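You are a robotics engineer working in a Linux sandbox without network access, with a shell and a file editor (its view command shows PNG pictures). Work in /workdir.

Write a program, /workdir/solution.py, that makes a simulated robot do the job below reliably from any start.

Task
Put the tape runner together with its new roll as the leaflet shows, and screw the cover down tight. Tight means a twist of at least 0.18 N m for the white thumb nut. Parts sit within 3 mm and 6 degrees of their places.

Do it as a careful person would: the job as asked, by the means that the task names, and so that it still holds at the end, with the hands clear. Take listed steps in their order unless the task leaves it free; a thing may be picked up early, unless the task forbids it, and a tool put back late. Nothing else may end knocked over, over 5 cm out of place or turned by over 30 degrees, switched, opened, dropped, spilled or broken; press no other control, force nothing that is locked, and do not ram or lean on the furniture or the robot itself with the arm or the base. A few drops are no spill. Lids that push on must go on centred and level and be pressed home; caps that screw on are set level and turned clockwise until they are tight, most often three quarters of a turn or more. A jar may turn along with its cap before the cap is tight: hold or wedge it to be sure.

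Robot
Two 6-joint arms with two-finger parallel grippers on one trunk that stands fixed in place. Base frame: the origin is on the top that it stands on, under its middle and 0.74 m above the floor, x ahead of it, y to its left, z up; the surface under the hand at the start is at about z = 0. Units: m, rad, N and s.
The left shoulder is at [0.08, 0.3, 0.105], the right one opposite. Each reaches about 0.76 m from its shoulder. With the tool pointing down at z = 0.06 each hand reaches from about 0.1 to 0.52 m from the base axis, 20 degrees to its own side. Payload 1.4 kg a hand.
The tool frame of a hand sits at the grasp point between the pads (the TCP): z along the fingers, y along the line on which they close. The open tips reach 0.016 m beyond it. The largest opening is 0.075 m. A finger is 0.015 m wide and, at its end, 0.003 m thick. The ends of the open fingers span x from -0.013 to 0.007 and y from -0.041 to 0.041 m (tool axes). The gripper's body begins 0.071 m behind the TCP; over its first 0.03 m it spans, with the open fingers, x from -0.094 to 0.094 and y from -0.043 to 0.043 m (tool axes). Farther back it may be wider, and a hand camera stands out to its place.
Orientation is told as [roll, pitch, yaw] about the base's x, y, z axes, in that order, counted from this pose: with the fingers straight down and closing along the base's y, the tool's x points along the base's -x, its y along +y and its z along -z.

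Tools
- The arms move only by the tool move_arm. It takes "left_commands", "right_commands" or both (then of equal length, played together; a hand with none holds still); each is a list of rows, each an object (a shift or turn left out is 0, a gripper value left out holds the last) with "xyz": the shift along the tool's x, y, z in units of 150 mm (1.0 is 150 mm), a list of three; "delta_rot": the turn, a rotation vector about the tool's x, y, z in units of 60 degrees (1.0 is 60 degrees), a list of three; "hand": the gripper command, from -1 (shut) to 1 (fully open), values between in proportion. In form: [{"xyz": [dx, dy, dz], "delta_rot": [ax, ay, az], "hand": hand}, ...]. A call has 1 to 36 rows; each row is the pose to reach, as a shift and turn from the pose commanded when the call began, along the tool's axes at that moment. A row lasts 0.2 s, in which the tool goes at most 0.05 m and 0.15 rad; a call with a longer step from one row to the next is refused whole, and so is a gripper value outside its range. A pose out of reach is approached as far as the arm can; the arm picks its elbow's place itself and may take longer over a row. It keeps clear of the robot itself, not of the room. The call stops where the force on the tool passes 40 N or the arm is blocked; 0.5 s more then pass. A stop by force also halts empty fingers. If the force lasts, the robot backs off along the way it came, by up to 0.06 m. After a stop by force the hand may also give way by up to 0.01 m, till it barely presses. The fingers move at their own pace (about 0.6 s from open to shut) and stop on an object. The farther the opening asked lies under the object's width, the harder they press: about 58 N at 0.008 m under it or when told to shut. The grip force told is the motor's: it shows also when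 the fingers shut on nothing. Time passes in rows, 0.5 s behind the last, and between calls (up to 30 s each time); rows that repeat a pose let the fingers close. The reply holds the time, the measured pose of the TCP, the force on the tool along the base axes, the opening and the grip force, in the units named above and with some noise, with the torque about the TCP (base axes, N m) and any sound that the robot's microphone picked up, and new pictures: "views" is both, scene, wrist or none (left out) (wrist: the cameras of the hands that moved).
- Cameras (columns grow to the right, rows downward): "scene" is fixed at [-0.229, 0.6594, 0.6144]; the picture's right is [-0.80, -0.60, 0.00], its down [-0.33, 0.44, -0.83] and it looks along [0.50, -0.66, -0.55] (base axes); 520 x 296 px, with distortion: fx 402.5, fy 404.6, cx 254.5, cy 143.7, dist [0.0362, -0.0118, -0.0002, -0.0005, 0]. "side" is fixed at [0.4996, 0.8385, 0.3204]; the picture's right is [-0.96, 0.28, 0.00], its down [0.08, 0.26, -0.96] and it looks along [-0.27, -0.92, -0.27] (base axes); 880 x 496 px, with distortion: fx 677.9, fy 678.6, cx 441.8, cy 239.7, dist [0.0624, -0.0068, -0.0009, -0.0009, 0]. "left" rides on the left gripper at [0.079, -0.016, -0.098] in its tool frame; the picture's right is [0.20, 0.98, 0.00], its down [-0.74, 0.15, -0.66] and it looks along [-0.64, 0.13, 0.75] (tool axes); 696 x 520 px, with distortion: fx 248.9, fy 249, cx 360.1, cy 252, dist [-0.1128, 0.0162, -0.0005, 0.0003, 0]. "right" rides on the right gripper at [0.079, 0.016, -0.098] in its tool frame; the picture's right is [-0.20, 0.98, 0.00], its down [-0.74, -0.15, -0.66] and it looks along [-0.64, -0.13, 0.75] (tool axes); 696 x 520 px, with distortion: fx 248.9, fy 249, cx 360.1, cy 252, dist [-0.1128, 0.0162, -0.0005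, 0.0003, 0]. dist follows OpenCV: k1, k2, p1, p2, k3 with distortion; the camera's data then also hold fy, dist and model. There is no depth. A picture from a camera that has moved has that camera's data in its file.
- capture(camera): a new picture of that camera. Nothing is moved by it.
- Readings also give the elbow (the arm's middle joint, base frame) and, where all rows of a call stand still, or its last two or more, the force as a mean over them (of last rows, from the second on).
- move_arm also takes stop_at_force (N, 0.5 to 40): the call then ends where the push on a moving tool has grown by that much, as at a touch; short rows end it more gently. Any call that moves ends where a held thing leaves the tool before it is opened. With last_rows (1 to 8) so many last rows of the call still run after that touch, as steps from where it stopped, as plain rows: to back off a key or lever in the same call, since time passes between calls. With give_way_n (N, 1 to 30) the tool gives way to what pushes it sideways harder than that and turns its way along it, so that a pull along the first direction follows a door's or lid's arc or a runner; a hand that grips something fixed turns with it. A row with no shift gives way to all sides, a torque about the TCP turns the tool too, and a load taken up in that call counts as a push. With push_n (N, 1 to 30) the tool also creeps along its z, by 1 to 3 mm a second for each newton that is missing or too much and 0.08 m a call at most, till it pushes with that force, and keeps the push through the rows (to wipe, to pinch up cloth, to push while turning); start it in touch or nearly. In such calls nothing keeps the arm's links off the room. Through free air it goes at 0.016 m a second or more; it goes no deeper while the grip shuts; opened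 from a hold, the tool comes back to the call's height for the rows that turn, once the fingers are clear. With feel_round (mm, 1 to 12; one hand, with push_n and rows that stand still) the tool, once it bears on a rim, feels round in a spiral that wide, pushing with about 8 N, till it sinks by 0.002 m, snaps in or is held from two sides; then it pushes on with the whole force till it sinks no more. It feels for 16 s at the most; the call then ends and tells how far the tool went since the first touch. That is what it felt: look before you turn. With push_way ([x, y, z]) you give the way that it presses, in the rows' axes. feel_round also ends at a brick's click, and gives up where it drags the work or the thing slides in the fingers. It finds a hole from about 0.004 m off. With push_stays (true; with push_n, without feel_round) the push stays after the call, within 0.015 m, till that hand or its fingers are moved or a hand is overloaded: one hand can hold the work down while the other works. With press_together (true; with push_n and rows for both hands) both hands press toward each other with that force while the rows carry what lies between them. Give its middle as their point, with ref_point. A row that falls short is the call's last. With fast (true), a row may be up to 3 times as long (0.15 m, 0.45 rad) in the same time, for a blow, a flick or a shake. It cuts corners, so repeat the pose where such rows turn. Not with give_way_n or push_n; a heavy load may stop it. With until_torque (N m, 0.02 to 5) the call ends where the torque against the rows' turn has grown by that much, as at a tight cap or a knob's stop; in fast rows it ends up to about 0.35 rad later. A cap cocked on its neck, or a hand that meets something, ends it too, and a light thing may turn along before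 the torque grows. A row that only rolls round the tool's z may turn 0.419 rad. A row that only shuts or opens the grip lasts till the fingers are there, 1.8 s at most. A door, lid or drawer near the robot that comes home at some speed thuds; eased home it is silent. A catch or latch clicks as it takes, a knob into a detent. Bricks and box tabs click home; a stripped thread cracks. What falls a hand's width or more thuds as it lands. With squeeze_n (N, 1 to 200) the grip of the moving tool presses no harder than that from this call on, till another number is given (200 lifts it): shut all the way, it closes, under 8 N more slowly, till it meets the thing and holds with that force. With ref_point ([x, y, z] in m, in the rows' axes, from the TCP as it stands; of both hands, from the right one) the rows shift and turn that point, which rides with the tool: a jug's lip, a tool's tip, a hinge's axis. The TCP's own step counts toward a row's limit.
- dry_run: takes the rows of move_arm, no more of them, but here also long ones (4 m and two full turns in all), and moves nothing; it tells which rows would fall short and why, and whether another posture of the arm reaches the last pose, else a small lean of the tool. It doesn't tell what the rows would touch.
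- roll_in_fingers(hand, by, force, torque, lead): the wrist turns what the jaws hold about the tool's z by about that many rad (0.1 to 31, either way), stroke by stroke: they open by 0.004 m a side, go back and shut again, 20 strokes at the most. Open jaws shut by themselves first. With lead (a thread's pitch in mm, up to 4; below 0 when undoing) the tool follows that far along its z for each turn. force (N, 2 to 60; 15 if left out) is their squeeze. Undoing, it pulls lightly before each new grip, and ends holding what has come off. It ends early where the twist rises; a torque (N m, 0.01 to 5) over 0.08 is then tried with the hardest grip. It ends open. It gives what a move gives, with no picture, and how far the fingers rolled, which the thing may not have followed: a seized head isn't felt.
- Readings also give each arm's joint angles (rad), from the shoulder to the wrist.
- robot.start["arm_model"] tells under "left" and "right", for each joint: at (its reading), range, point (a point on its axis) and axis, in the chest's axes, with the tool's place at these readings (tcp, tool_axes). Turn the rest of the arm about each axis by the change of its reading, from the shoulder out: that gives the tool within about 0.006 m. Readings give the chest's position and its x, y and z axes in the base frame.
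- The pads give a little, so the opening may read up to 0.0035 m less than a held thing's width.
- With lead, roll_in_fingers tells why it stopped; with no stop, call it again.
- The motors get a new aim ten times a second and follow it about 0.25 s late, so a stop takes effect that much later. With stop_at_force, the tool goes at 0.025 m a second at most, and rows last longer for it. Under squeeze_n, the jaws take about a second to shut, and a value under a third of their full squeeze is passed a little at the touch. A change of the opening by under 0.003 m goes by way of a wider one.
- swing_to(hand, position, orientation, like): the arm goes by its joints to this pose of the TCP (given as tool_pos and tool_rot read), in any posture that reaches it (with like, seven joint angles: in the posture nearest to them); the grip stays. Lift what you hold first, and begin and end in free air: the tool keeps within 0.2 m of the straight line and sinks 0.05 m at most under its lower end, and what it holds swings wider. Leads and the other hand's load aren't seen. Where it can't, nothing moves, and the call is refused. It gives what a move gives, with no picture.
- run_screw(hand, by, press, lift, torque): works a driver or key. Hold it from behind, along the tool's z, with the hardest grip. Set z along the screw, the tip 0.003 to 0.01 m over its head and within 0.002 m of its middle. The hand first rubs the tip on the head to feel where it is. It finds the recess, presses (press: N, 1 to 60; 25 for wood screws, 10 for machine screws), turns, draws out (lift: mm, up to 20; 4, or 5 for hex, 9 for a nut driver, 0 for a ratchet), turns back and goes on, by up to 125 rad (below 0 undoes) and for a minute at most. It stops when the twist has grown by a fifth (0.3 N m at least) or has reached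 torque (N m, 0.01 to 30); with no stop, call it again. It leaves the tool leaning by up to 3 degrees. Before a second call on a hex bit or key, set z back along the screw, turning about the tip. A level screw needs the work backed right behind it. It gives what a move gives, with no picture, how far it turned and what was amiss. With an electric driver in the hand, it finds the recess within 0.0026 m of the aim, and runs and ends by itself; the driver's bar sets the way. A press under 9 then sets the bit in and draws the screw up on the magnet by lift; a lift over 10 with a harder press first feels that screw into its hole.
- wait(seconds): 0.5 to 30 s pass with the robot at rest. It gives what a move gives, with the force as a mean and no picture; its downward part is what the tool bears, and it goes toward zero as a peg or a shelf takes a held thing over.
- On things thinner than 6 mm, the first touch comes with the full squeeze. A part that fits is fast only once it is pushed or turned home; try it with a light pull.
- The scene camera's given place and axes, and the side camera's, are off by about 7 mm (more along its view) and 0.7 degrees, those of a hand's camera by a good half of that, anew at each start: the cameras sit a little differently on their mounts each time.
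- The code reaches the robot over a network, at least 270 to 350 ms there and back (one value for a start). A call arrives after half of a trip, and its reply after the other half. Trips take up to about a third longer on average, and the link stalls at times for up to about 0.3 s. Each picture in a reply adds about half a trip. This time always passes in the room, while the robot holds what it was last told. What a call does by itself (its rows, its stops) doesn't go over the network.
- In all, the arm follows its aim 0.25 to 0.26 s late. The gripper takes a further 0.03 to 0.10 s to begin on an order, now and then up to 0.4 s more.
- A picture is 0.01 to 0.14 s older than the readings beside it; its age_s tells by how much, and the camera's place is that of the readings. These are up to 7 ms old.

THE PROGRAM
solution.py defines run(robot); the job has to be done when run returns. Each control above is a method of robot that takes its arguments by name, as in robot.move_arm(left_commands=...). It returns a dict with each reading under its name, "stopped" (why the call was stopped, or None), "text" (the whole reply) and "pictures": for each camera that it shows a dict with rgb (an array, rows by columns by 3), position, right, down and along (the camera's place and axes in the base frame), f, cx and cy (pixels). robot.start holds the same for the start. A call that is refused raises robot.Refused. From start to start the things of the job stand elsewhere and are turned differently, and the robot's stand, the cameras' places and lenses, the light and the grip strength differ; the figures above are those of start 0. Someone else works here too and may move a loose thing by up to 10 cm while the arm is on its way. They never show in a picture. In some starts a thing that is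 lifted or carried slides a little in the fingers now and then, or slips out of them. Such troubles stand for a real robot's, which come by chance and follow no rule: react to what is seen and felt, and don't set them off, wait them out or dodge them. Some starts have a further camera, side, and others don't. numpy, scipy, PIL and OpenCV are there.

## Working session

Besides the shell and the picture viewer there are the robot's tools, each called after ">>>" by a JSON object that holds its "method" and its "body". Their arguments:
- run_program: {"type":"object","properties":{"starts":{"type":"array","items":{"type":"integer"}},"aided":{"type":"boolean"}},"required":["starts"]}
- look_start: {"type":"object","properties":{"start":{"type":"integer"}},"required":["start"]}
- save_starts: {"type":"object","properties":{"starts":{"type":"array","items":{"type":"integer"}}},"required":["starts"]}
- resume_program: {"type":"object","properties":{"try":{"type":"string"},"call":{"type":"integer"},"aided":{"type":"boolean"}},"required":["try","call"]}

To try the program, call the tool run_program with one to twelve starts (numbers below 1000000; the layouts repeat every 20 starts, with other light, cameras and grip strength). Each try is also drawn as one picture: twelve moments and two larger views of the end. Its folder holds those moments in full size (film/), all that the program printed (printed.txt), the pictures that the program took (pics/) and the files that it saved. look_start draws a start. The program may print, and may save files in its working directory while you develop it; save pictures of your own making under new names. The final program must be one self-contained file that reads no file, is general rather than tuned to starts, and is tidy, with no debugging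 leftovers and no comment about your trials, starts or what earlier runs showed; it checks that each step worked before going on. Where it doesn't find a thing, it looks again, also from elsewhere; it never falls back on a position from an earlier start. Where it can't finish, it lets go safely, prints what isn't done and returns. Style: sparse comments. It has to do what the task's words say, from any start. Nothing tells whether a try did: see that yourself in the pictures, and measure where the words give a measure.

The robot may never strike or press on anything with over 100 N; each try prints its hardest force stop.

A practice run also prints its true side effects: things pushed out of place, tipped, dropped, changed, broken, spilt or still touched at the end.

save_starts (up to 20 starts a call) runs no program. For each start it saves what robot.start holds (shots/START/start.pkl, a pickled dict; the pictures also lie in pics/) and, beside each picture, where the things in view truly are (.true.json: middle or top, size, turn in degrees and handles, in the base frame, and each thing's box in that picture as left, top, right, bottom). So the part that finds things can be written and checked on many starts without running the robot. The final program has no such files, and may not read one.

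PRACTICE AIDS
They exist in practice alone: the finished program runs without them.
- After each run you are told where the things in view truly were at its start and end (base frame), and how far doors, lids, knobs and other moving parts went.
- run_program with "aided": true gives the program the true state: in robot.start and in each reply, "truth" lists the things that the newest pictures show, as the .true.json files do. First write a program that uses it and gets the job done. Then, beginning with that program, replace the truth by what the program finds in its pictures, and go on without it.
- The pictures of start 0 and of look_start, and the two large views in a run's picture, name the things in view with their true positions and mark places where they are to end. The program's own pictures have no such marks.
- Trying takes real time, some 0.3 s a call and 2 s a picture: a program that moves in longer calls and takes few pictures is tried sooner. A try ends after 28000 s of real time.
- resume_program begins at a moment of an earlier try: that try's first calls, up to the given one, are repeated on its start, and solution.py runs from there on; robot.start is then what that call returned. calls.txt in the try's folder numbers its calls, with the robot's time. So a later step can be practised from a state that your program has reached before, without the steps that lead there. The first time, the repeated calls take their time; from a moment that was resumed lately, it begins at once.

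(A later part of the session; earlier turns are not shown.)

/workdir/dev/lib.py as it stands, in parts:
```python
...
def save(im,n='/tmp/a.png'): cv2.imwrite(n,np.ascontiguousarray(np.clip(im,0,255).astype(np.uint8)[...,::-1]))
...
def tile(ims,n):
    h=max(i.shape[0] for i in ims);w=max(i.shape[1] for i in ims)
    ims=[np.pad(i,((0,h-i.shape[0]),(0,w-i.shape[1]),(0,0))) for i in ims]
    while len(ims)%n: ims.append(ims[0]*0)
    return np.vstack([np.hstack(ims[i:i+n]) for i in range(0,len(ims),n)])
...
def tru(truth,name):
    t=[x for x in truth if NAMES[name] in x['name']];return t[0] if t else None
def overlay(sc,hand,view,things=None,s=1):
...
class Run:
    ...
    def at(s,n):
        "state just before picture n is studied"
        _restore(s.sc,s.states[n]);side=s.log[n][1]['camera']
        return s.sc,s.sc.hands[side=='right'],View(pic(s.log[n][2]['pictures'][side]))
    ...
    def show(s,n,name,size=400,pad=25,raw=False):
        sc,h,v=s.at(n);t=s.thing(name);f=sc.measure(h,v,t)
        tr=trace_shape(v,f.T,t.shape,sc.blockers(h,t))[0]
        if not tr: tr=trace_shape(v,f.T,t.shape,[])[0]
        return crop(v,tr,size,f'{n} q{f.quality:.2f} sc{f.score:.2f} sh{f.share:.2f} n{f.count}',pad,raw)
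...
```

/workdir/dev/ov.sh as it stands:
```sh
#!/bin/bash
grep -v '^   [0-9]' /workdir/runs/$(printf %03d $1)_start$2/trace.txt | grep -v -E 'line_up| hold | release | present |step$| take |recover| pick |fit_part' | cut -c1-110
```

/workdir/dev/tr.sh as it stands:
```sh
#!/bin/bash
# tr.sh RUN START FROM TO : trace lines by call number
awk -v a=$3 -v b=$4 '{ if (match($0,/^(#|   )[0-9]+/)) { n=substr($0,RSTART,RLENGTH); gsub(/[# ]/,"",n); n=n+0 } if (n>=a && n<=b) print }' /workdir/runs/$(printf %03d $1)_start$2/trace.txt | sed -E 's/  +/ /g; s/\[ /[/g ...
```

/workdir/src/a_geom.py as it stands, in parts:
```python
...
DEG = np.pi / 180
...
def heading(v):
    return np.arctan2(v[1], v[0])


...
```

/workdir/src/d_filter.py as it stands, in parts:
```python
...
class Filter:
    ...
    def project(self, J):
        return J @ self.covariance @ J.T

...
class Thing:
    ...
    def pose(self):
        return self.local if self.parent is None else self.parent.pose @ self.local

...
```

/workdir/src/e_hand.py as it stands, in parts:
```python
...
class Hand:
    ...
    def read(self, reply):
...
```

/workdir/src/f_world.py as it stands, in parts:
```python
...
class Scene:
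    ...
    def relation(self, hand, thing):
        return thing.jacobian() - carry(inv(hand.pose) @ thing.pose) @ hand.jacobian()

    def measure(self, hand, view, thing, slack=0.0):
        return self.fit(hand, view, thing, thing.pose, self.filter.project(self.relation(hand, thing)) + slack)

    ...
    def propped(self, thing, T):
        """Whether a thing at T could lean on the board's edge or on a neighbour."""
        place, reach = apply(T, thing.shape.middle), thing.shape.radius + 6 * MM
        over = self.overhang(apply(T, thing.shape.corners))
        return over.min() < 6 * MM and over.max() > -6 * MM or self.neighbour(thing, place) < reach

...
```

```bash
cd /workdir; cat src/b_shapes.py; ls dev runs; cat dev/x8.py; cat dev/nut.py
```

```text
# ---------------------------------------------------------------- colours
# A tint tells how much a colour is a thing's own, from 0 to 1. An edge rule
# tells how well the colours inside and outside an edge fit that edge.

def ratios(colour):
    log = np.log(colour + 8)
    return log[..., 0] - log[..., 1], log[..., 2] - log[..., 1]


def purple(colour):
    red, blue = ratios(colour)
    return ramp(blue, 0.08, 0.28) * ramp(red, -0.04, 0.06) * ramp(red - blue, 0.35, 0.15)


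def blue(colour):
    red, blue = ratios(colour)
    return ramp(blue - red, 0.15, 0.45) * ramp(red, 0.0, -0.08) * ramp(blue, 0.0, 0.12)


def yellow(colour):
    red, blue = ratios(colour)
    return ramp(blue, -0.35, -1.0) * ramp(red, 0.65, 0.45) * ramp(red, -0.2, -0.05)


def red(colour):
    red, blue = ratios(colour)
    return ramp(red, 0.35, 0.7) * ramp(red + blue, 0.0, 0.3)


def green(colour):
    red, blue = ratios(colour)
    return ramp(red, -0.08, -0.3) * ramp(blue, 0.0, -0.12)


def wood(colour):
    red, blue = ratios(colour)
    return ramp(red - blue, 0.12, 0.3) * ramp(blue, -0.75, -0.55) * ramp(blue, 0.0, -0.08)


def brown(colour):
    red, blue = ratios(colour)
    return ramp(red - blue, 0.35, 0.6) * ramp(red, 0.12, 0.25) * ramp(blue, -0.12, -0.25)


def pale(colour):
    red, blue = ratios(colour)
    return ramp(np.abs(red - blue), 0.3, 0.15) * ramp(np.abs(blue), 0.25, 0.12)


def black(colour):
    return ramp(colour.max(-1), 110, 70) * pale(colour + 30)


def brightness(colour):
    return np.log(colour.mean(-1) + 8)


def pierced_white(image):
    """Dark spots with a pale ring all round them."""
    circle = cv2.circle(np.zeros((7, 7), np.uint8), (3, 3), 3, 1)
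    light = brightness(image).astype(np.float32)
    paleness = cv2.blur(pale(image).astype(np.float32), (7, 7))
    return paleness * ramp(cv2.erode(light, circle) - light, 0.0, 0.35)


def leaving(tint):
    return lambda inner, outer: ramp(tint(inner) - tint(outer), 0.2, 0.6)


def entering(tint):
    return lambda inner, outer: ramp(tint(outer) - tint(inner), 0.2, 0.6)


def darker(inner, outer):
    return ramp(brightness(outer) - brightness(inner), 0.06, 0.25)


def core_edge(inner, outer):
    return darker(inner, outer) * ramp(np.abs(ratios(outer) - np.array(ratios(inner))).max(0), 0.02, 0.1)


def dark_edge(inner, outer):
    return ramp(brightness(outer) - brightness(inner), 0.2, 0.5) * ramp(inner.max(-1), 150, 110)


def yellow_edge(inner, outer):
    (red, blue), beyond = ratios(inner), ratios(outer)[1]
    glaring = ramp(blue, -0.32, -0.45) * ramp(beyond - blue, 0.08, 0.25) * ramp(np.abs(red), 0.3, 0.2)
    return np.maximum(leaving(yellow)(inner, outer), 0.6 * glaring)


def green_edge(inner, outer):
    shaded = dark_edge(inner, outer) * ramp(inner[..., 1] - inner[..., 0], -4, 8)
    return np.maximum(leaving(green)(inner, outer), 0.6 * shaded)


def finger_edge(inner, outer):
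    return 1.0 * (inner.max(-1) < 110) * (outer.max(-1) > 1.6 * inner.max(-1))


def white_edge(inner, outer):
    return pale(inner) * ramp(norm(inner - outer, axis=-1), 8, 20) * ramp(inner.max(-1), 50, 70)


def steel_edge(inner, outer):
    return 1.0 * (purple(inner) <= purple(outer) + 0.1)


def any_edge(inner, outer):
    return ramp(norm(inner - outer, axis=-1), 8, 20)


# ---------------------------------------------------------------- shapes (mm)

class Edge:
    """The outline of a convex set of corners.

    outer is its rule against the background and inner its rule against the thing
    itself. Edges of telling 1 or 2 have to be found, those of 0 only help.
    A flat one with facing 1 or -1 shows only from above or below. A chamfered
    one shifts with the light by its slop.
    """

    def __init__(self, corners, outer=None, inner=None, telling=1, facing=0, above=-1000, slop=0):
        self.corners = np.asarray(corners, float) * MM
        self.outer, self.inner, self.telling = outer, inner, telling
        self.facing, self.above, self.slop = facing, above * MM, slop * MM

    def sample(self, view, T):
        return silhouette(view, T, self.corners)


class Rim(Edge):
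    """The edges of a flat polygon that may reach past the camera."""

    def sample(self, view, T):
        ends = np.roll(self.corners, -1, 0)
        points = [np.linspace(a, b, int(norm(b - a) / 0.004), False)
                  for a, b in zip(self.corners, ends)]
        tangents = [np.tile(unit(p[0] - p[1]), (len(p), 1)) for p in points]
        return np.vstack(points), np.vstack(tangents)


class Shape:
    """A thing's build, z up from its foot. It is sought by its mark, a part of it with that tint."""

    def __init__(self, solids, edges, mark, tint, grip=(0, 0, 0), width=0, noise=0.3, reversible=False):
        self.solids = [Solid(corners) for corners in solids]
        self.edges, self.noise, self.reversible = edges, noise, reversible
        self.mark, self.tint, self.groups = mark * MM, tint, max(edge.telling for edge in edges)
        self.grip, self.width = np.array(grip) * MM, width * MM
        self.corners = np.vstack([solid.corners for solid in self.solids])
        self.middle = (self.corners.min(0) + self.corners.max(0)) / 2
        self.radius = norm((self.corners - self.middle)[:, :2], axis=1).max()
        self.flip = frame(rot([np.pi, 0, 0]), 2 * self.middle)
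        self.round = norm(self.middle[:2]) < MM and self.radius < 0.1
        self.cloud = np.vstack([solid.surface(max(4, self.radius / MM / 12)) for solid in self.solids])


def wheel(radius, hub, tint, rule, disc=4, height=25, bore=3.6):
    plate, boss = cylinder(radius, 0, disc), cylinder(hub, disc, height)
    return Shape([plate, boss],
                 [Edge(cylinder(radius, disc), rule, rule, facing=1),
                  Edge(boss, rule),
                  Edge(cylinder(radius, 0), dark_edge, telling=0),
                  Edge(boss, inner=any_edge, telling=0, above=disc + 3),
                  Edge(cylinder(hub, height), inner=any_edge, telling=0, facing=1),
                  Edge(cylinder(bore, height), inner=darker, telling=2, facing=1, slop=0.6),
                  Edge(cylinder(bore, 0), inner=darker, telling=2, facing=-1, slop=0.6)],
                 cylinder(radius, disc + 3), tint, (0, 0, 17), 2 * hub)


def tube(radius, bore, height, tint, rule, grip):
    body = cylinder(radius, 0, height)
    edges = [Edge(body, rule)]
    for level, facing in ((height, 1), (0, -1)):
        edges += [Edge(cylinder(radius, level), inner=any_edge, telling=0, facing=facing),
                  Edge(cylinder(bore, level), inner=darker, telling=0, facing=facing, slop=0.6)]
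    return Shape([body], edges, cylinder(radius + 2, height / 2), tint,
                 (0, 0, grip), 2 * radius, reversible=True)


def tape_roll(radius=27, core=14.4, height=15):
    body = cylinder(radius, 0, height)
    edges = [Edge(body, white_edge)]
    for level, facing in ((height, 1), (0, -1)):
        edges += [Edge(cylinder(core, level), inner=core_edge, telling=2, facing=facing),
                  Edge(cylinder(radius, level), inner=any_edge, telling=0, facing=facing)]
    return Shape([body], edges, cylinder(core, height), brown, (0, 0, 10), 2 * radius, reversible=True)


def thumb_nut(radius=13.8, collar=7.7, step=4, bore=3.4, height=14):
    head, foot = cylinder(radius, step, height), cylinder(collar, 0, step)
    return Shape([head, foot],
                 [Edge(head, white_edge, slop=0.1),
                  Edge(cylinder(bore, height), inner=darker, telling=2, facing=1),
                  Edge(cylinder(bore, 0), inner=darker, telling=2, facing=-1),
                  Edge(cylinder(radius, height), inner=any_edge, telling=0, facing=1),
                  Edge(foot, white_edge, any_edge, telling=0)],
                 cylinder(bore, height), pierced_white, (0, 0, 10.5), 2 * radius)


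def teardrop(radius, *nose):
    a = np.radians(np.linspace(77, 283, 15))
    half = np.array(nose, float)
    return np.vstack([radius * np.c_[np.cos(a), np.sin(a)], half * [1, -1], half[::-1]])


PINS = {"post": (0, 0, 48.5), "drive": (50.5, 0, 26.4),
        "guide": (90.1, -5.05, 26.4), "nose": (125.1, 0, 26.4)}
PLATE = 3.9
OUTLINE = teardrop(43.9, (119.4, 17.4), (128, 11), (130.8, 0))


def runner_case():
    plate, rim = prism(OUTLINE, 0, PLATE), prism(teardrop(40.7, (118, 14.4)), PLATE, 9)
    pins = [np.vstack([prism(ring(3, (x, y), 16), PLATE, top - 1.25), prism(ring(1.75, (x, y), 16), top)])
            for x, y, top in PINS.values()]
    return Shape([plate, rim] + pins,
                 [Edge(plate, leaving(purple)), Edge(rim, leaving(purple))]
                 + [Edge(pin, steel_edge, steel_edge, telling=2, above=12) for pin in pins],
                 prism(OUTLINE, 0, 6), purple, (50.5, 0, 19), 6)


def runner_cover(top=31, front=119.4, side=17.4, bar0=40, bar1=90, bar=7, bar_top=45, hole=3.7, soft=3.0):
    walls = prism(teardrop(43.9, (front, side)), 0, top)
    lid = prism(OUTLINE, top - 3, top)
    ball = [soft * unit(v) for v in box(*[(-1, 0, 1)] * 3)]
    core = box((bar0 + soft, bar1 - soft), (soft - bar, bar - soft), (top + soft, bar_top - soft))
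    handle = (core[:, None] + ball).reshape(-1, 3)
    return Shape([walls, lid, handle],
                 [Edge(walls, leaving(purple)), Edge(lid, leaving(purple)),
                  Edge(handle, white_edge, entering(purple), telling=2, slop=0.2),
                  Edge(cylinder(hole, top), inner=darker, telling=0, facing=1)],
                 prism(OUTLINE, 0, top), purple, ((bar0 + bar1) / 2, 0, top + 9), 2 * bar)


def project_board():
    outline = [(145, 300), (-145, 300), (-145, -300), (145, -300)]
    return Shape([prism(outline, 0, 8)], [Rim(prism(outline, level), leaving(wood)) for level in (0, 8)],
                 prism(outline, 8), wood, noise=0.6)
dev:
arms.py
base.py
build.sh
cam.py
case.pkl
case2.pkl
clk.py
ed.py
fing.pkl
fitarm.py
fitcase.py
fitcase2.py
fitfing.py
fitparts.py
fitself.py
fitself2.py
kin.py
lib.py
nut.py
ov.sh
rec.py
shelf.py
shelf2.py
t_det.py
t_plan.py
t_survey.py
tr.sh
vis.py
x1.py
x2.py
x3.py
x4.py
x5.py
x6.py
x7.py
x8.py

runs:
002_start0
003_start0
004_start0
005_start1
005_start10
005_start18
005_start9
006_start18
007_start20
007_start21
007_start24
007_start26
007_start27
007_start28
007_start29
007_start31
007_start33
007_start34
007_start35
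007_start36
008_start0
009_start0
010_start0
011_start0
012_start0
013_start0
014_start0
015_start0
016_start0
017_start0
018_start0
019_start40
020_start41
020_start44
020_start47
020_start54
021_start47
022_start47
023_start47
024_start62
024_start63
024_start65
024_start66
024_start67
024_start68
024_start69
024_start71
024_start73
024_start75
024_start76
024_start77


def run(robot):
    sc=resumed(robot,'020_start47',153)
    h=sc.hands[1]
    def say():
        print('#   ',[l for l in h.reply['text'].split('\n') if not l.startswith(('left','right_','chest','t:'))],h.reading[:3,3]*1000,h.aim[:3,3]*1000)
    def still():
        h.read(robot.move_arm(right_commands=[{'xyz':[0,0,-0.02]}]*2));say()
    A=frame(tool_axes(0,0),(.25,-.33,.08))
    sc.drive(h,A);say()
    h.slide(shift(x=-.1)@A);say();still()
    h.aim=h.reading;h.slide(A);say()
    h.slide(shift(x=.2,z=.05)@A);say()
    h.slide(shift(x=.33,z=.05)@A);say();still()
import sys
exec(open('/workdir/dev/lib.py').read())
log=load(int(sys.argv[1]),int(sys.argv[2]));last=None;tot=0
for n,l in enumerate(log):
    if l and l[2].get('truth') and l[0]=='move_arm':
        a,c=tru(l[2]['truth'],'thumb nut'),tru(l[2]['truth'],'cover')
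        if not a or not c or a['centre'][2]<.045 or a['centre'][2]>.06: continue
        now=(a['yaw'],c['yaw'])
        if last and abs(wrap((now[0]-last[0])*DEG))>3*DEG:
            d=(last[0]-now[0]+60)%360-60;dc=wrap((last[1]-now[1])*DEG)/DEG;tot+=d-dc
            print(n,'nut turned',d,'case',round(dc),'total',round(tot),a['centre'],a['tilt'],'T',[l[2][s+'_torque'][2] for s in('left','right') if s+'_commands' in l[1]],(l[2]['stopped'] or '')[:18],l[2].get('sound') or '')
        last=now
```

```bash
cd /workdir; dev/ov.sh 24 66 | tail -40; cd dev; export OMP_NUM_THREADS=1; python nut.py 24 66 | tail -32
```

```text
#0 survey
#8 take_case
   plan case cost1.9 left pitch -2->0 yaw -83->-10 to [288.  63.   8.] 2.0s
#15 put_down left .
#21 take_part small wheel
   plan small wheel cost1.3 right pitch -8->-8 yaw 19->49 to [293.  -5.  13.] 1.2s
#40 take_part large wheel
   plan large wheel cost1.2 left pitch -0->0 yaw -13->-12 to [318.  39.  13.] 1.3s
#58 take_part spool
   plan spool cost1.4 left pitch -0->-0 yaw 12->-33 to [293.  -5.  18.] 1.2s
#75 take_part tape roll
   plan tape roll cost1.3 left pitch -0->-0 yaw 9->10 to [317.  38.  18.] 1.7s
#96 take_part guide roller
   plan guide roller cost1.1 right pitch -0->0 yaw 25->55 to [269. -38.  13.] 1.5s
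#120 take_part nose roller
   plan nose roller cost0.8 right pitch -0->0 yaw 37->52 to [256. -71.  13.] 2.5s
#137 take_part cover
   plan cover cost1.0 right pitch -0->-0 yaw -9->60 to [318.  38.  13.] 0.0s
#165 take_part thumb nut
   plan thumb nut cost1.3 right pitch -8->-8 yaw 36->51 to [318.  38.  50.] 2.5s
#188 tighten
#306 snug left [316.  45.  44.] . 0.0400
Setback: row 1 steps farther than a row can; nothing moved.
#345 tighten
#358 snug left [295.  45.  42.] . 0.0600
Setback: row 1 steps farther than a row can; nothing moved.
#406 tighten
Setback: the thumb nut is out of reach.
#408 tighten
Setback: the thumb nut is out of reach.
#410 tighten
Setback: the thumb nut is out of reach.
#412 tighten
Setback: the thumb nut is out of reach.
#414 tighten
Setback: the thumb nut is out of reach.
#416 tighten
Setback: the thumb nut is out of reach.
#418 stand_clear
Not done: tightening the thumb nut
195 nut turned 150.0 case 1 total 149 [0.314, 0.039, 0.056] 0 T [0.01]  
201 nut turned 149.0 case 1 total 297 [0.313, 0.04, 0.056] 0 T [0.05]  
213 nut turned 149.0 case 1 total 445 [0.313, 0.04, 0.056] 0 T [0.0]  
221 nut turned 149.0 case 1 total 593 [0.313, 0.041, 0.055] 0 T [0.08]  
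228 nut turned 149.0 case 3 total 739 [0.313, 0.041, 0.055] 0 T [0.01]  
240 nut turned 150.0 case 1 total 888 [0.312, 0.042, 0.054] 0 T [0.04]  
248 nut turned 149.0 case 0 total 1037 [0.312, 0.042, 0.054] 0 T [0.05]  
256 nut turned 149.0 case 0 total 1186 [0.312, 0.043, 0.054] 0 T [0.03]  
262 nut turned 149.0 case 2 total 1333 [0.313, 0.044, 0.053] 0 T [0.03]  
270 nut turned 149.0 case 1 total 1481 [0.313, 0.045, 0.053] 0 T [0.06]  
276 nut turned 149.0 case 0 total 1630 [0.313, 0.045, 0.052] 0 T [0.04]  
282 nut turned 149.0 case 1 total 1778 [0.312, 0.045, 0.052] 0 T [0.09]  
288 nut turned 149.0 case 1 total 1926 [0.312, 0.045, 0.052] 0 T [0.0]  
295 nut turned 149.0 case 0 total 2075 [0.312, 0.046, 0.051] 0 T [0.02]  
301 nut turned 101.0 case 0 total 2176 [0.311, 0.046, 0.051] 0 T [-0.05] stopped in row 17  
308 nut turned 5.0 case 2 total 2179 [0.311, 0.045, 0.051] 0 T [0.26]  
309 nut turned 7.0 case 4 total 2182 [0.309, 0.044, 0.051] 0 T [0.26]  
310 nut turned 7.0 case 2 total 2187 [0.307, 0.043, 0.051] 0 T [0.15]  
311 nut turned 6.0 case 4 total 2189 [0.305, 0.042, 0.051] 0 T [0.22]  
312 nut turned 8.0 case 7 total 2190 [0.301, 0.042, 0.051] 0 T [0.16]  
313 nut turned 6.0 case 5 total 2191 [0.298, 0.043, 0.051] 0 T [0.26]  
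314 nut turned 6.0 case 5 total 2192 [0.295, 0.044, 0.051] 0 T [0.22]  
315 nut turned 7.0 case 6 total 2193 [0.292, 0.046, 0.051] 0 T [0.24]  
361 nut turned 7.0 case 6 total 2194 [0.287, 0.045, 0.051] 0 T [0.35]  
362 nut turned 7.0 case 3 total 2198 [0.286, 0.045, 0.051] 0 T [0.34]  
363 nut turned 8.0 case 8 total 2198 [0.282, 0.045, 0.051] 0 T [0.19]  
364 nut turned 7.0 case 6 total 2199 [0.28, 0.046, 0.051] 0 T [0.31]  
365 nut turned 7.0 case 6 total 2200 [0.277, 0.048, 0.051] 0 T [0.35]  
366 nut turned 8.0 case 8 total 2200 [0.275, 0.051, 0.051] 0 T [0.21]  
367 nut turned 6.0 case 7 total 2199 [0.273, 0.054, 0.051] 0 T [0.36]  
```

```bash
cd /workdir; dev/ov.sh 24 69 | tail -60; dev/tr.sh 24 69 150 260 200
```

```text
   plan case cost1.3 left pitch -2->0 yaw -75->-30 to [317.  38.   8.] 1.8s
#17 put_down left .
#23 take_part small wheel
   plan small wheel cost1.1 left pitch -0->0 yaw -18->-63 to [291.  -6.  13.] 1.7s
#44 take_part large wheel
   plan large wheel cost1.2 left pitch -0->0 yaw -10->-41 to [315.  37.  14.] 1.4s
#68 take_part spool
   plan spool cost1.3 left pitch -0->0 yaw -4->-64 to [290.  -7.  18.] 1.5s
#89 take_part tape roll
   plan tape roll cost1.2 left pitch -0->0 yaw 19->-87 to [315.  37.  18.] 1.5s
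#115 take_part guide roller
   plan guide roller cost1.3 right pitch -8->-8 yaw 30->60 to [265. -38.  13.] 1.3s
#140 take_part nose roller
   plan nose roller cost1.3 left pitch -0->0 yaw -30->-120 to [252. -71.  13.] 2.0s
#158 take_part cover
   plan cover cost2.0 right pitch -16->-16 yaw 74->59 to [315.  36.  14.] 0.1s
Setback: the cover does not go on.
Setback: the cover does not go on.
#341 take_part thumb nut
   plan thumb nut none
   plan thumb nut none
#341 clear . . thumb nut
Setback: there is no way to get on.
#343 take_part thumb nut
   plan thumb nut none
   plan thumb nut none
#343 clear . . thumb nut
Setback: there is no way to get on.
#345 take_part thumb nut
   plan thumb nut none
   plan thumb nut none
#345 clear . . thumb nut
Setback: there is no way to get on.
#347 take_part thumb nut
   plan thumb nut none
   plan thumb nut none
#347 clear . . thumb nut
Setback: there is no way to get on.
#349 take_part thumb nut
   plan thumb nut none
   plan thumb nut none
#349 clear . . thumb nut
Setback: there is no way to get on.
#351 take_part thumb nut
   plan thumb nut none
   plan thumb nut none
#351 clear . . thumb nut
Setback: there is no way to get on.
#353 take_part thumb nut
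   plan thumb nut none
   plan thumb nut none
#353 clear . . thumb nut
Setback: there is no way to get on.
#355 take_part thumb nut
   plan thumb nut none
   plan thumb nut none
#355 clear . . thumb nut
Setback: there is no way to get on.
#357 stand_clear
Not done: fitting the thumb nut, tightening the thumb nut
 150 see case True q0.82 sc0.72 sh0.34 su0 d[0. -0.1 -0.] [0. -0. -0.] tilt0.1r 
 150 see nose roller True q1.00 sc0.65 sh0.42 su1 d[-0.3 0.1 -0.1] [-0.1 -0.3 0.3] tilt0.5 misfit [1. 1.5 28.1] [0.3 -0.2 0.]
#150 line_up left 0.0248
 151 mv l n1 at [252. -69. 62.] short [0.4 0.4 0.7] [0.1 0.1 0.1] F[-1.1 1.6 -0.9] T-0.03 w16.4 misfit [0.6 -0.1 24.1] [0.1 -0. 0.]
 152 see case True q0.99 sc0.77 sh0.33 su0 d[0. -0. -0.] [0. 0. -0.] tilt0.1r 
 152 see nose roller True q1.00 sc0.62 sh0.42 su0 d[-0. 0. 0.] [-0. -0.1 0.1] tilt0.3 misfit [0.4 0.8 23.9] [0.2 -0.2 0.]
 153 mv l n5 at [253. -69. 51.] short [-0.1 -0.2 1.1] [0. 0. -0.] F[0.7 -0.5 1.] T0.04 w16.4 misfit [-0.2 0. 13.7] [0. -0. 0.]
 154 see case True q1.00 sc0.78 sh0.29 su0 d[0. -0. 0.] [0. 0. -0.] tilt0.1r 
 154 see nose roller True q0.91 sc0.55 sh0.42 su0 d[-0. 0. 0.] [-0. 0. 0.] tilt0.1 misfit [0.1 0. 13.3] [0.1 -0. 0.]
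 155 mv l n7 at [253. -68. 38.] short [-0.1 -0.7 -0.8] [0.2 0. -0.1] F[-0.3 -0.1 0.3] T-0.01 w16.4 misfit [-0.5 -0.2 0.4] [0.2 -0.2 0.]
#155 release left .
 156 grip (0.028000000000000004,) -> 27.6 F[0.4 0.2 0.9] 
 157 mv l n4 at [254. -70. 76.] short [-0.8 1.1 1.1] [-0.2 -0. 0.1] F[-0.3 0.8 -1.] T-0.04 w27.6 
 158 see case True q0.98 sc0.75 sh0.40 su0 d[0. -0. -0.1] [-0. 0. 0.] tilt0.1r 
 158 see nose roller True q1.00 sc0.71 sh1.00 su0 d[-0.3 0.1 0.7] [0.1 -0.7 0.1] tilt0.8 misfit [-0.2 -0.1 -0.5] [0.1 -0.8 0.]
#158 step
#158 step
#158 take_part cover
#158 take cover . 0.0330
 plan cover cost2.0 right pitch -16->-16 yaw 74->59 to [315. 36. 14.] 0.1s
 159 mv l n23 at [222. 340. 140.] short [-2. 0.2 -0.3] [-0.4 0. 0.6] F[1.2 0.7 0.9] T-0.01 w27.6 
 160 mv r n18 at [428. -28. 98.] short [0.6 -1.4 -0.5] [0.1 -0.2 0.3] F[-0.4 -1.4 -0.8] T-0.02 w30.3 
 161 see cover True q0.86 sc0.61 sh0.76 su0 d[-0.7 -0.7 0.1] [0.1 -0.1 -0.1] tilt0.1r 
#161 pick right cover [71. -0. 51.]
 162 mv r n2 at [431. -21. 78.] short [0.2 -1.8 -1.8] [-0. 0.2 -0.1] F[-1.2 -1.4 1.5] T0.04 w30.3 
 163 see cover True q0.86 sc0.59 sh0.72 su0 d[-0.1 0.1 -0.] [0. 0. -0.1] tilt0.2r 
 164 mv r n2 at [432. -17. 59.] short [1.1 -1.3 -0.3] [-0.1 -0.1 0.] F[-2.7 -3.3 0.] T0.01 w30.3 
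 165 see cover True q0.85 sc0.58 sh0.67 su0 d[-0.1 -0.1 -0.1] [0. -0. -0.] tilt0.2r 
 166 mv r n1 at [432. -19. 59.] short [0.6 0.4 0.2] [-0.1 -0.3 0.] F[-2.3 -1.7 -0.8] T-0.01 w30.3 
 167 grip (0,) -> 12.9 F[-2.6 -1.8 -0.1] 
#167 hold right cover
#167 step
#167 fit_part right
#167 present right [315. 37. 14.]
 168 mv r n7 at [343. -61. 112.] short [1. -0.3 2.7] [-0.3 -0.5 -0.2] F[2.3 2.7 0.3] T0.00 w12.9 
 169 see cover True q0.79 sc0.59 sh0.60 su2 d[0.4 -0.3 -0.7] [0.1 -0. 0.2] tilt0.4 
 169 see case True q0.77 sc0.48 sh0.64 su2 d[-3.6 1. 0.8] [-0.4 -3.3 1.2] tilt3.5 
 170 mv r n10 at [277. -25. 93.] short [0.3 0.4 -0.3] [-0. -0. -0.2] F[1.1 -0.2 0.5] T0.04 w12.9 misfit [0.5 -0.3 33.3] [-0. -0. 0.2]
 171 see cover True q0.92 sc0.69 sh0.47 su0 d[0.2 -0. -0.1] [0. 0.1 -0.] tilt3.5 misfit [0.1 -1.1 33.8] [-0. 0.2 0.3]
#171 line_up right 0.0183
 172 mv r n4 at [277. -26. 79.] short [0.6 2.5 -0.8] [0.1 -0.2 -0.1] F[-0.2 0.2 0.3] T-0.01 w12.9 misfit [2.6 0.6 18.9] [-0.1 -0.2 0.1]
 173 see cover True q0.98 sc0.71 sh0.44 su0 d[0.1 0. -0.1] [-0. 0. 0.] tilt3.1 misfit [2.1 -0.7 19.3] [-0.1 -0.2 0.3]
 174 mv r n1 at [278. -24. 79.] short [0.1 1.1 -0.5] [0. -0.1 0.] F[-0.2 0.6 0.1] T0.06 w12.9 misfit [1. 0.5 18.8] [-0.1 -0.1 -0.]
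 175 see cover True q0.98 sc0.74 sh0.44 su0 d[0.1 0. -0.1] [0. 0. 0.] tilt3.1 misfit [1.3 0. 18.7] [-0.1 -0.2 -0.]
 176 mv r n1 at [277. -24. 78.] short [0.7 0.9 0.4] [-0. -0.1 -0.] F[0.2 -0.2 -0.6] T0.01 w12.9 misfit [1.1 -0.2 17.9] [-0.1 -0. -0.]
 177 see cover True q0.98 sc0.74 sh0.44 su0 d[0.1 0. -0.1] [-0. 0. 0.] tilt3.2 misfit [1.2 -0. 18.] [-0.1 -0.1 0.]
 178 mv r n5 at [278. -23. 70.] short [0.1 0.6 -2.1] [0. -0.1 -0.] F[0.8 1.5 6.6] T-0.03 w12.9 misfit [0.5 0.2 10.3] [-0.1 -0.1 0.]
 179 see cover True q0.97 sc0.72 sh0.43 su0 d[0.1 0. -0.] [-0. 0. 0.] tilt3.2 misfit [0.2 0.4 10.8] [-0.1 -0. -0.]
#179 line_up right 0.0068
 180 mv r n6 at [278. -22. 61.] short [0.1 0.6 -2.8] [0.1 0.1 -0.4] F[0.1 -0.3 11.2] T0.06 w12.9 misfit [0.4 -0.2 1.9] [0.1 0. 0.4]
 181 see cover True q0.82 sc0.55 sh0.41 su5 d[0. 0. -0.] [0. 0. -0.1] tilt3.3 misfit [-0.4 0.8 2.5] [0.2 0.2 0.3]
 182 mv r n2 at [280. -22. 64.] short [-1.4 -0. 3.3] [0.1 0.2 -0.2] F[-0.3 -1.7 -2.2] T0.03 w12.9 misfit [-0.5 1.1 4.4] [0.2 -0. 0.2]
 183 see cover True q0.83 sc0.57 sh0.41 su4 d[0. -0. -0.] [0. 0. -0.1] tilt3.1 misfit [-0.2 1. 4.2] [0.2 -0.1 0.3]
#183 line_up right 0.0068
 184 mv r n1 at [280. -23. 64.] short [-1.5 0.4 2.1] [0.2 0.1 -0.2] F[-1.5 -2. -2.] T0.04 w12.9 misfit [-0.3 1.4 4.6] [0.2 -0.1 0.2]
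 185 see cover True q0.84 sc0.58 sh0.41 su3 d[0. -0. -0.] [0. 0. -0.] tilt3.1 misfit [-0.3 1.2 4.6] [0.2 -0.1 0.3]
 186 mv r n1 at [279. -22. 65.] short [-1.1 -0.1 1.7] [0.2 0.2 -0.3] F[-0.9 -0.9 -1.9] T0.03 w12.9 misfit [-0.5 0.7 5.] [0.2 -0.1 0.3]
 187 see cover True q0.84 sc0.57 sh0.41 su3 d[0. -0. -0.] [0. 0. -0.] tilt3.0 misfit [-0.4 1.1 5.] [0.3 -0.1 0.3]
 188 mv r n1 at [280. -22. 65.] short [-1.4 0.1 1.6] [0.3 0.2 -0.3] F[0.1 -2.2 -0.7] T0.03 w12.9 misfit [-0.5 1.1 5.1] [0.3 -0.1 0.3]
 189 see cover True q0.82 sc0.56 sh0.42 su2 d[0. -0. 0.] [0. 0. -0.] tilt3.0 misfit [-0.5 1.2 5.1] [0.3 -0.1 0.3]
 190 mv r n1 at [279. -22. 65.] short [-0.5 0.2 1.3] [0.1 0.3 -0.] F[2.1 3. 0.3] T0.15 w12.9 misfit [-0.2 0.8 5.6] [0.3 0.1 0.]
 191 see cover True q0.84 sc0.57 sh0.42 su2 d[0. -0. 0.] [0. 0. -0.] tilt3.2 misfit [0. 1.2 5.4] [0.4 0. 0.2]
 192 mv r n4 at [279. -23. 62.] short [-0.6 0.9 -3.2] [0.1 0.3 -0.1] F[1.3 1.1 8.5] T-0.01 w12.9 misfit [0.2 1.1 2.4] [0.3 0.1 0.1]
 193 see cover True q0.84 sc0.56 sh0.41 su2 d[-0. -0. 0.] [0. 0. -0.] tilt3.3 misfit [-0. 1.3 2.7] [0.4 0.1 0.2]
 194 mv r n2 at [279. -23. 65.] short [-0.7 0.2 2.1] [0.1 0.4 -0.2] F[0.6 -0.6 -1.5] T0.01 w12.9 misfit [-0.1 0.8 5.8] [0.4 0.1 0.2]
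 195 see cover True q0.84 sc0.56 sh0.42 su2 d[-0. -0. 0.] [0. 0. -0.] tilt3.2 misfit [0.2 1.1 5.5] [0.4 -0. 0.2]
#195 line_up right 0.0068
 196 mv r n1 at [280. -23. 65.] short [-1.4 0.9 1.4] [0.2 0.3 -0.] F[-0.5 0.2 -0.4] T0.04 w12.9 misfit [0.1 1.9 5.4] [0.3 0. 0.]
 197 see cover True q0.83 sc0.57 sh0.41 su1 d[-0. -0. 0.] [0. 0. -0.] tilt3.2 misfit [0.1 1.4 5.3] [0.3 -0. 0.1]
 198 mv r n1 at [279. -23. 66.] short [-1. 0.4 0.7] [0.1 0.2 -0.2] F[0.6 -0.5 -2.4] T0.02 w12.9 misfit [-0.1 1. 6.] [0.2 -0. 0.2]
 199 see cover True q0.84 sc0.59 sh0.41 su1 d[-0. -0. 0.] [0. 0. -0.] tilt3.1 misfit [0.1 1.3 5.9] [0.3 -0.1 0.2]
 200 mv r n1 at [278. -22. 66.] short [-0. -0. -0.] [0.2 0.2 -0.1] F[0.1 -1.5 -2.1] T0.04 w12.9 misfit [0. 0.1 6.7] [0.2 -0.1 0.1]
 201 see cover True q0.85 sc0.59 sh0.41 su1 d[0. -0. 0.] [0. 0. -0.] tilt3.1 misfit [0.1 1.3 6.7] [0.3 -0.1 0.1]
 202 mv r n1 at [279. -23. 66.] short [-1. 0.6 -0.1] [0.3 0.2 -0.1] F[0.4 0. -1.8] T0.05 w12.9 misfit [0.1 1.3 6.7] [0.3 -0.1 0.1]
 203 see cover True q0.84 sc0.61 sh0.42 su1 d[0. -0. 0.] [0. 0. -0.] tilt3.1 misfit [0. 1.3 6.8] [0.3 -0.1 0.1]
 204 mv r n5 at [279. -23. 62.] short [-1.4 0.3 -3.9] [0.2 0.4 0.1] F[1.8 0.4 5.5] T0.01 w12.9 misfit [0.5 1.7 2.9] [0.4 0.1 -0.]
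 205 see cover True q0.85 sc0.59 sh0.41 su1 d[0. -0. 0.] [0. 0. -0.] tilt3.3 misfit [0.4 1.5 3.1] [0.4 0.1 0.1]
 206 mv r n2 at [278. -22. 66.] short [-0.3 -0.2 1.1] [0.1 0. 0.5] F[0.9 -1.2 -2.1] T0.02 w12.9 misfit [-0.2 0.9 6.6] [0.1 -0.1 -0.5]
 207 see cover True q0.86 sc0.60 sh0.41 su1 d[-0. -0. 0.] [0. 0. -0.] tilt3.1 misfit [0.3 0.7 6.4] [0.1 -0.2 -0.5]
#207 line_up right 0.0068
 208 mv r n1 at [278. -22. 67.] short [-0.2 0. -0.3] [-0.1 0. 0.5] F[1.4 2. -0.2] T0.01 w12.9 misfit [-0.2 0.8 7.2] [0. 0.1 -0.5]
 209 see cover True q0.86 sc0.62 sh0.41 su1 d[-0. -0. 0.] [0. 0. -0.] tilt3.3 misfit [-0.1 0.6 7.2] [0. 0.1 -0.4]
 210 mv r n5 at [279. -23. 62.] short [0.6 1.3 -3.5] [0. 0.1 0.5] F[-1.4 -1.8 6.8] T-0.04 w12.9 misfit [0.2 1.6 2.6] [0.2 0. -0.5]
 211 see cover True q0.85 sc0.59 sh0.40 su1 d[0. -0. 0.] [0. 0. -0.] tilt3.2 misfit [0.9 1. 2.4] [0.1 -0.1 -0.4]
 212 mv r n2 at [279. -23. 65.] short [-0.7 0.2 2.8] [-0.1 0.1 0.5] F[0.3 0.1 -2.5] T0.03 w12.9 misfit [-0.1 1.3 5.2] [0. 0.1 -0.5]
 213 see cover True q0.85 sc0.61 sh0.40 su0 d[0. -0. 0.] [0. 0. -0.] tilt3.3 misfit [0.5 0.8 4.9] [0. 0. -0.4]
#213 line_up right 0.0068
 214 mv r n1 at [278. -23. 65.] short [0. 0.3 1.7] [-0. 0. 0.4] F[0.2 0.2 -1.7] T0.05 w12.9 misfit [0.3 0.7 5.2] [0. 0.1 -0.4]
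 215 see cover True q0.86 sc0.61 sh0.41 su0 d[0. -0. 0.] [0. 0. -0.] tilt3.3 misfit [0.4 0.7 5.2] [0.1 0.1 -0.4]
 216 mv r n4 at [277. -22. 62.] short [0.6 -0.1 -3.3] [0. 0.2 0.1] F[0.6 0.4 10.6] T-0.02 w12.9 misfit [0.3 -1.4 2.4] [0.2 0.1 -0.1]
 217 see cover True q0.86 sc0.62 sh0.40 su1 d[0. -0. 0.] [0. 0. -0.] tilt3.4 misfit [-0.4 -0.3 3.1] [0.3 0.2 -0.3]
 218 mv r n2 at [279. -22. 66.] short [-0.8 -0.9 1.6] [-0. 0.2 0.3] F[0.5 0.2 -0.7] T-0.04 w12.9 misfit [-1.2 0.7 6.3] [0.1 0.1 -0.3]
 219 see cover True q0.85 sc0.64 sh0.40 su0 d[0. -0. -0.] [0. 0. -0.] tilt3.3 misfit [-0.8 -0.3 6.] [0.1 0. -0.2]
#219 line_up right 0.0068
 220 mv r n1 at [278. -21. 65.] short [0.3 -1. 0.9] [0. 0.1 0.1] F[0.5 0.3 -0.2] T-0.02 w12.9 misfit [-0.7 -0.6 5.9] [0.1 0. -0.1]
 221 see cover True q0.86 sc0.63 sh0.40 su0 d[0. -0. -0.] [0. 0. -0.] tilt3.3 misfit [-0.5 -0.4 5.9] [0.1 0. -0.1]
 222 mv r n4 at [279. -22. 62.] short [0.4 -0.7 -3.4] [-0. 0.1 0.3] F[-0.4 1.6 12.9] T-0.03 w12.9 misfit [-0.3 0.9 2.5] [0.1 0.1 -0.3]
 223 see cover True q0.87 sc0.63 sh0.40 su0 d[0. -0. -0.] [0. 0. -0.] tilt3.3 misfit [-0.1 0.1 2.4] [0.1 0.1 -0.2]
 224 mv r n2 at [278. -21. 65.] short [0.2 -1.7 2.2] [-0.2 0.1 0.] F[0.2 -0.7 -2.1] T-0.01 w12.9 misfit [-1.4 -1. 5.8] [-0. 0.2 -0.]
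 225 see cover True q0.86 sc0.63 sh0.40 su0 d[0. -0. 0.] [0. 0. -0.] tilt3.4 misfit [-0.9 -0.7 5.4] [-0. 0.1 -0.1]
#225 line_up right 0.0068
 226 mv r n1 at [278. -21. 65.] short [0.2 -1.2 1.4] [-0.1 0.1 0.1] F[-0.3 -0.8 -1.7] T-0.03 w12.9 misfit [-0.9 -0.7 5.5] [-0. 0.1 -0.1]
 227 see cover True q0.86 sc0.64 sh0.40 su0 d[0. -0. -0.] [0. 0. -0.] tilt3.4 misfit [-0.8 -0.6 5.4] [0. 0.1 -0.1]
 228 mv r n1 at [277. -21. 65.] short [0.6 -1.3 1.3] [-0.1 0.1 0.] F[1. -0.4 -0.9] T-0.02 w12.9 misfit [-0.8 -1.1 5.6] [0. 0.1 -0.]
 229 see cover True q0.86 sc0.64 sh0.40 su0 d[0. -0. -0.] [0. 0. -0.] tilt3.4 misfit [-0.8 -0.8 5.6] [0. 0.1 -0.1]
 230 mv r n1 at [278. -22. 65.] short [0.1 -0.8 1.2] [-0.1 0.1 0.2] F[0.9 1.7 0.5] T-0.02 w12.9 misfit [-0.7 -0.2 5.7] [0. 0.1 -0.2]
 231 see cover True q0.86 sc0.63 sh0.40 su0 d[0. -0. -0.] [0. 0. -0.] tilt3.3 misfit [-0.6 -0.4 5.6] [0. 0.1 -0.2]
 232 mv r n4 at [278. -22. 62.] short [-0.1 0.9 -3.8] [-0. 0.1 0.2] F[-0.8 -1.2 7.2] T-0.07 w12.9 misfit [-0.6 0.1 2.9] [0. 0.1 -0.2]
 233 see cover True q0.87 sc0.64 sh0.39 su0 d[0. -0. -0.] [0. 0. -0.] tilt3.3 misfit [-0.5 -0.1 3.] [0. 0.1 -0.2]
 234 mv r n2 at [279. -21. 66.] short [-0.6 -1. 1.3] [-0.1 -0. 0.2] F[-0.3 -1.1 -2.] T-0.02 w12.9 misfit [-1.1 0.2 6.5] [-0.1 0. -0.2]
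 235 see cover True q0.87 sc0.64 sh0.40 su0 d[0. -0. -0.] [0. 0. -0.] tilt3.2 misfit [-0.6 -0.3 6.1] [-0.1 -0.1 -0.1]
Setback: the cover does not go on.
#235 recover left
 236 mv l n1 at [221. 340. 140.] short [0.3 -0.3 0.1] [-0.1 -0. -0.2] F[-1.4 -0.2 -0.5] T0.01 w27.6 
#236 recover right
 237 grip (0,) -> 12.9 F[-0.8 0.3 -0.7] 
 238 mv r n5 at [279. -21. 98.] short [-1.4 -0.8 2.2] [-0.5 -0.6 -0.2] F[1.3 1.7 -0.4] T-0.02 w12.9 misfit [-4. -1. 38.3] [-1. 0.1 0.]
#238 step
#238 fit_part right
#238 present right [316. 40. 14.]
 239 mv r n8 at [341. -60. 110.] short [2.5 0.3 -0.] [-0.3 -0.8 0.] F[-0.8 -1.5 0.5] T0.00 w12.9 
 240 see cover True q0.76 sc0.58 sh0.61 su1 d[3.3 -0.4 2.7] [-0. 3.2 0.5] tilt1.5 
 240 see case True q0.79 sc0.50 sh0.63 su1 d[-1.2 0.7 2.8] [-0.4 -0.6 1.3] tilt2.1 
 241 mv r n8 at [274. -23. 91.] short [3.5 1.9 -0.2] [-0.1 -0.9 -0.5] F[-0.5 0.8 0.8] T-0.01 w12.9 misfit [3.9 -3.2 32.8] [-0.8 -0.4 0.4]
 242 see cover True q0.90 sc0.61 sh0.62 su1 d[0.1 0.1 -0.1] [-0. 0.1 -0.] tilt2.5 misfit [4.2 -4.1 32.8] [-0.8 -0.2 0.6]
#242 line_up right 0.0183
 243 mv r n4 at [277. -20. 76.] short [1.1 -0.5 0.1] [-0.3 -0.2 -0.4] F[-0.2 0.3 -0.6] T0.05 w12.9 misfit [0.1 -1.9 18.3] [-0.3 0.1 0.4]
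 244 see cover True q0.95 sc0.69 sh0.46 su1 d[0. 0. -0.] [-0. 0. 0.] tilt2.2 misfit [0.2 -1.2 18.2] [-0.4 0.2 0.3]
 245 mv r n1 at [277. -19. 76.] short [1.1 -0.7 0.1] [-0.4 -0.2 -0.3] F[-0.1 -1.4 -1.] T0.03 w12.9 misfit [-0.2 -1.9 18.4] [-0.4 0.2 0.3]
 246 see cover True q0.96 sc0.69 sh0.46 su1 d[0. 0. -0.] [-0. 0. 0.] tilt2.2 misfit [-0.3 -1.8 18.3] [-0.5 0.3 0.2]
 247 mv r n1 at [277. -19. 76.] short [0.8 -1.1 0.1] [0. -0.2 -0.3] F[-1.3 -2.2 -0.3] T0.00 w12.9 misfit [-0.4 -1.7 18.] [-0.1 -0.1 0.3]
 248 see cover True q0.96 sc0.69 sh0.46 su1 d[0. 0. -0.] [-0. 0. 0.] tilt1.7 misfit [-0.4 -1.6 18.1] [-0.2 -0. 0.2]
 249 mv r n1 at [277. -19. 76.] short [0.1 -0.8 0.2] [-0.1 -0.2 -0.1] F[-1.8 -2. -0.8] T-0.03 w12.9 misfit [-0.6 -0.9 18.1] [-0.2 0. 0.1]
 250 see cover True q0.97 sc0.70 sh0.46 su1 d[0. 0. -0.] [-0. 0. 0.] tilt1.8 misfit [-0.5 -1.5 18.] [-0.3 -0. 0.2]
 251 mv r n5 at [276. -21. 68.] short [1. 0.8 -1.6] [-0.1 -0.3 0.2] F[0.7 2. 5.6] T0.02 w12.9 misfit [1.2 -0.4 9.9] [-0.3 -0.1 -0.2]
 252 see cover True q0.96 sc0.69 sh0.44 su1 d[0. 0. 0.] [-0. 0. 0.] tilt1.7 misfit [1.1 -0.7 9.8] [-0.3 -0. -0.1]
#252 line_up right 0.0068
 253 mv r n1 at [277. -21. 68.] short [-0.1 1.1 -2.2] [-0.2 -0.2 0.3] F[1.2 2.4 8.] T0.02 w12.9 misfit [0.8 0.7 9.1] [-0.2 0.1 -0.3]
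 254 see cover True q0.89 sc0.63 sh0.43 su0 d[0. -0. 0.] [0. 0. -0.] tilt1.8 misfit [0.6 -0.5 9.1] [-0.2 0.1 -0.1]
 255 mv r n1 at [277. -20. 68.] short [0.6 0.1 -2.2] [-0.1 -0.1 0.1] F[0.4 0.7 6.] T0.00 w12.9 misfit [0.4 -0.5 9.] [-0.1 0. -0.1]
 256 see cover True q0.90 sc0.66 sh0.43 su0 d[0. 0. 0.] [0. 0. -0.] tilt1.6 misfit [0.4 -0.4 8.9] [-0.1 -0. -0.1]
 257 mv r n5 at [277. -20. 65.] short [0.2 0.2 -7.5] [0.2 0.3 0.2] F[-3.1 -1.9 20.3] T0.00 w12.9 misfit [0.1 0.3 6.5] [0.3 0. -0.2]
 258 see cover True q0.85 sc0.63 sh0.43 su0 d[0. -0. -0.] [0. 0. 0.] tilt1.4 misfit [-0.7 0. 7.] [0.3 0.2 -0.2]
 259 mv r n1 at [278. -20. 67.] short [-0.5 -0.6 -0.2] [0.1 0.3 0.2] F[-2.7 -2.1 8.] T0.00 w12.9 misfit [-0.9 0.5 8.1] [0.3 0.1 -0.2]
 260 see cover True q0.84 sc0.63 sh0.43 su0 d[0. -0. -0.] [0. 0. 0.] tilt1.3 misfit [-0.4 0.3 7.9] [0.3 0. -0.2]
#260 line_up right 0.0068
```

```bash
cd /workdir/dev; export OMP_NUM_THREADS=1; cat > /tmp/t.py <<'E'
exec(open('/workdir/dev/lib.py').read())
R=Run(24,69)
for n in (158,161,169,171,181,235,240,300,341):
    t=R.log[n][2].get('truth')
    if t:
        for nm in('case','cover','thumb nut'):
            x=tru(t,nm)
            if x: print(n,nm,x['centre'],x.get('yaw'),x.get('tilt'))
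sc,h,v=R.at(169)
print(sc.case.pose[:3,3],heading(sc.case.pose[:2,0])/DEG,sc.case.resting,sc.propped(sc.case,sc.case.pose))
f=sc.measure(h,v,sc.case);print(f.quality,f.surprise,f.share,f.groups)
print(np.sqrt(np.diag(sc.filter.project(sc.relation(h,sc.case)))))
im=overlay(sc,h,v,s=2)
save(tile([im,R.show(169,'case',700)],2))
E
python /tmp/t.py
```

```text
158 case [0.293, 0.004, 0.033] 60.0 0
158 cover [0.439, 0.014, 0.031] 75.0 0
158 thumb nut [0.223, -0.218, 0.011] 7.0 38
161 case [0.293, 0.004, 0.033] 60.0 0
161 cover [0.439, 0.014, 0.031] 75.0 0
161 thumb nut [0.223, -0.218, 0.011] 7.0 38
169 case [0.293, 0.004, 0.033] 60.0 0
169 cover [0.357, -0.034, 0.085] 60.0 0
169 thumb nut [0.223, -0.218, 0.011] 7.0 38
171 case [0.293, 0.004, 0.033] 60.0 0
171 cover [0.292, 0.003, 0.068] 59.0 3
171 thumb nut [0.223, -0.218, 0.011] 7.0 38
181 case [0.294, 0.004, 0.032] 60.0 0
181 cover [0.294, 0.004, 0.035] 59.0 0
181 thumb nut [0.223, -0.218, 0.011] 7.0 38
235 case [0.293, 0.006, 0.033] 58.0 0
235 cover [0.292, 0.006, 0.038] 58.0 1
235 thumb nut [0.223, -0.218, 0.011] 7.0 38
240 case [0.293, 0.006, 0.033] 58.0 0
240 cover [0.355, -0.033, 0.084] 58.0 2
240 thumb nut [0.223, -0.218, 0.011] 7.0 38
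300 case [0.293, 0.01, 0.033] 58.0 0
300 cover [0.293, 0.011, 0.039] 58.0 1
300 thumb nut [0.223, -0.218, 0.011] 7.0 37
341 case [0.293, 0.012, 0.033] 57.0 0
341 cover [0.293, 0.011, 0.036] 57.0 0
341 thumb nut [0.223, -0.218, 0.011] 7.0 37
[0.3 0.  0. ] -120.55834735481834 True True
0.5882353101990355 0.5641917821994042 0.6326530612244898 2
[0. 0. 0. 0. 0. 0.]
```

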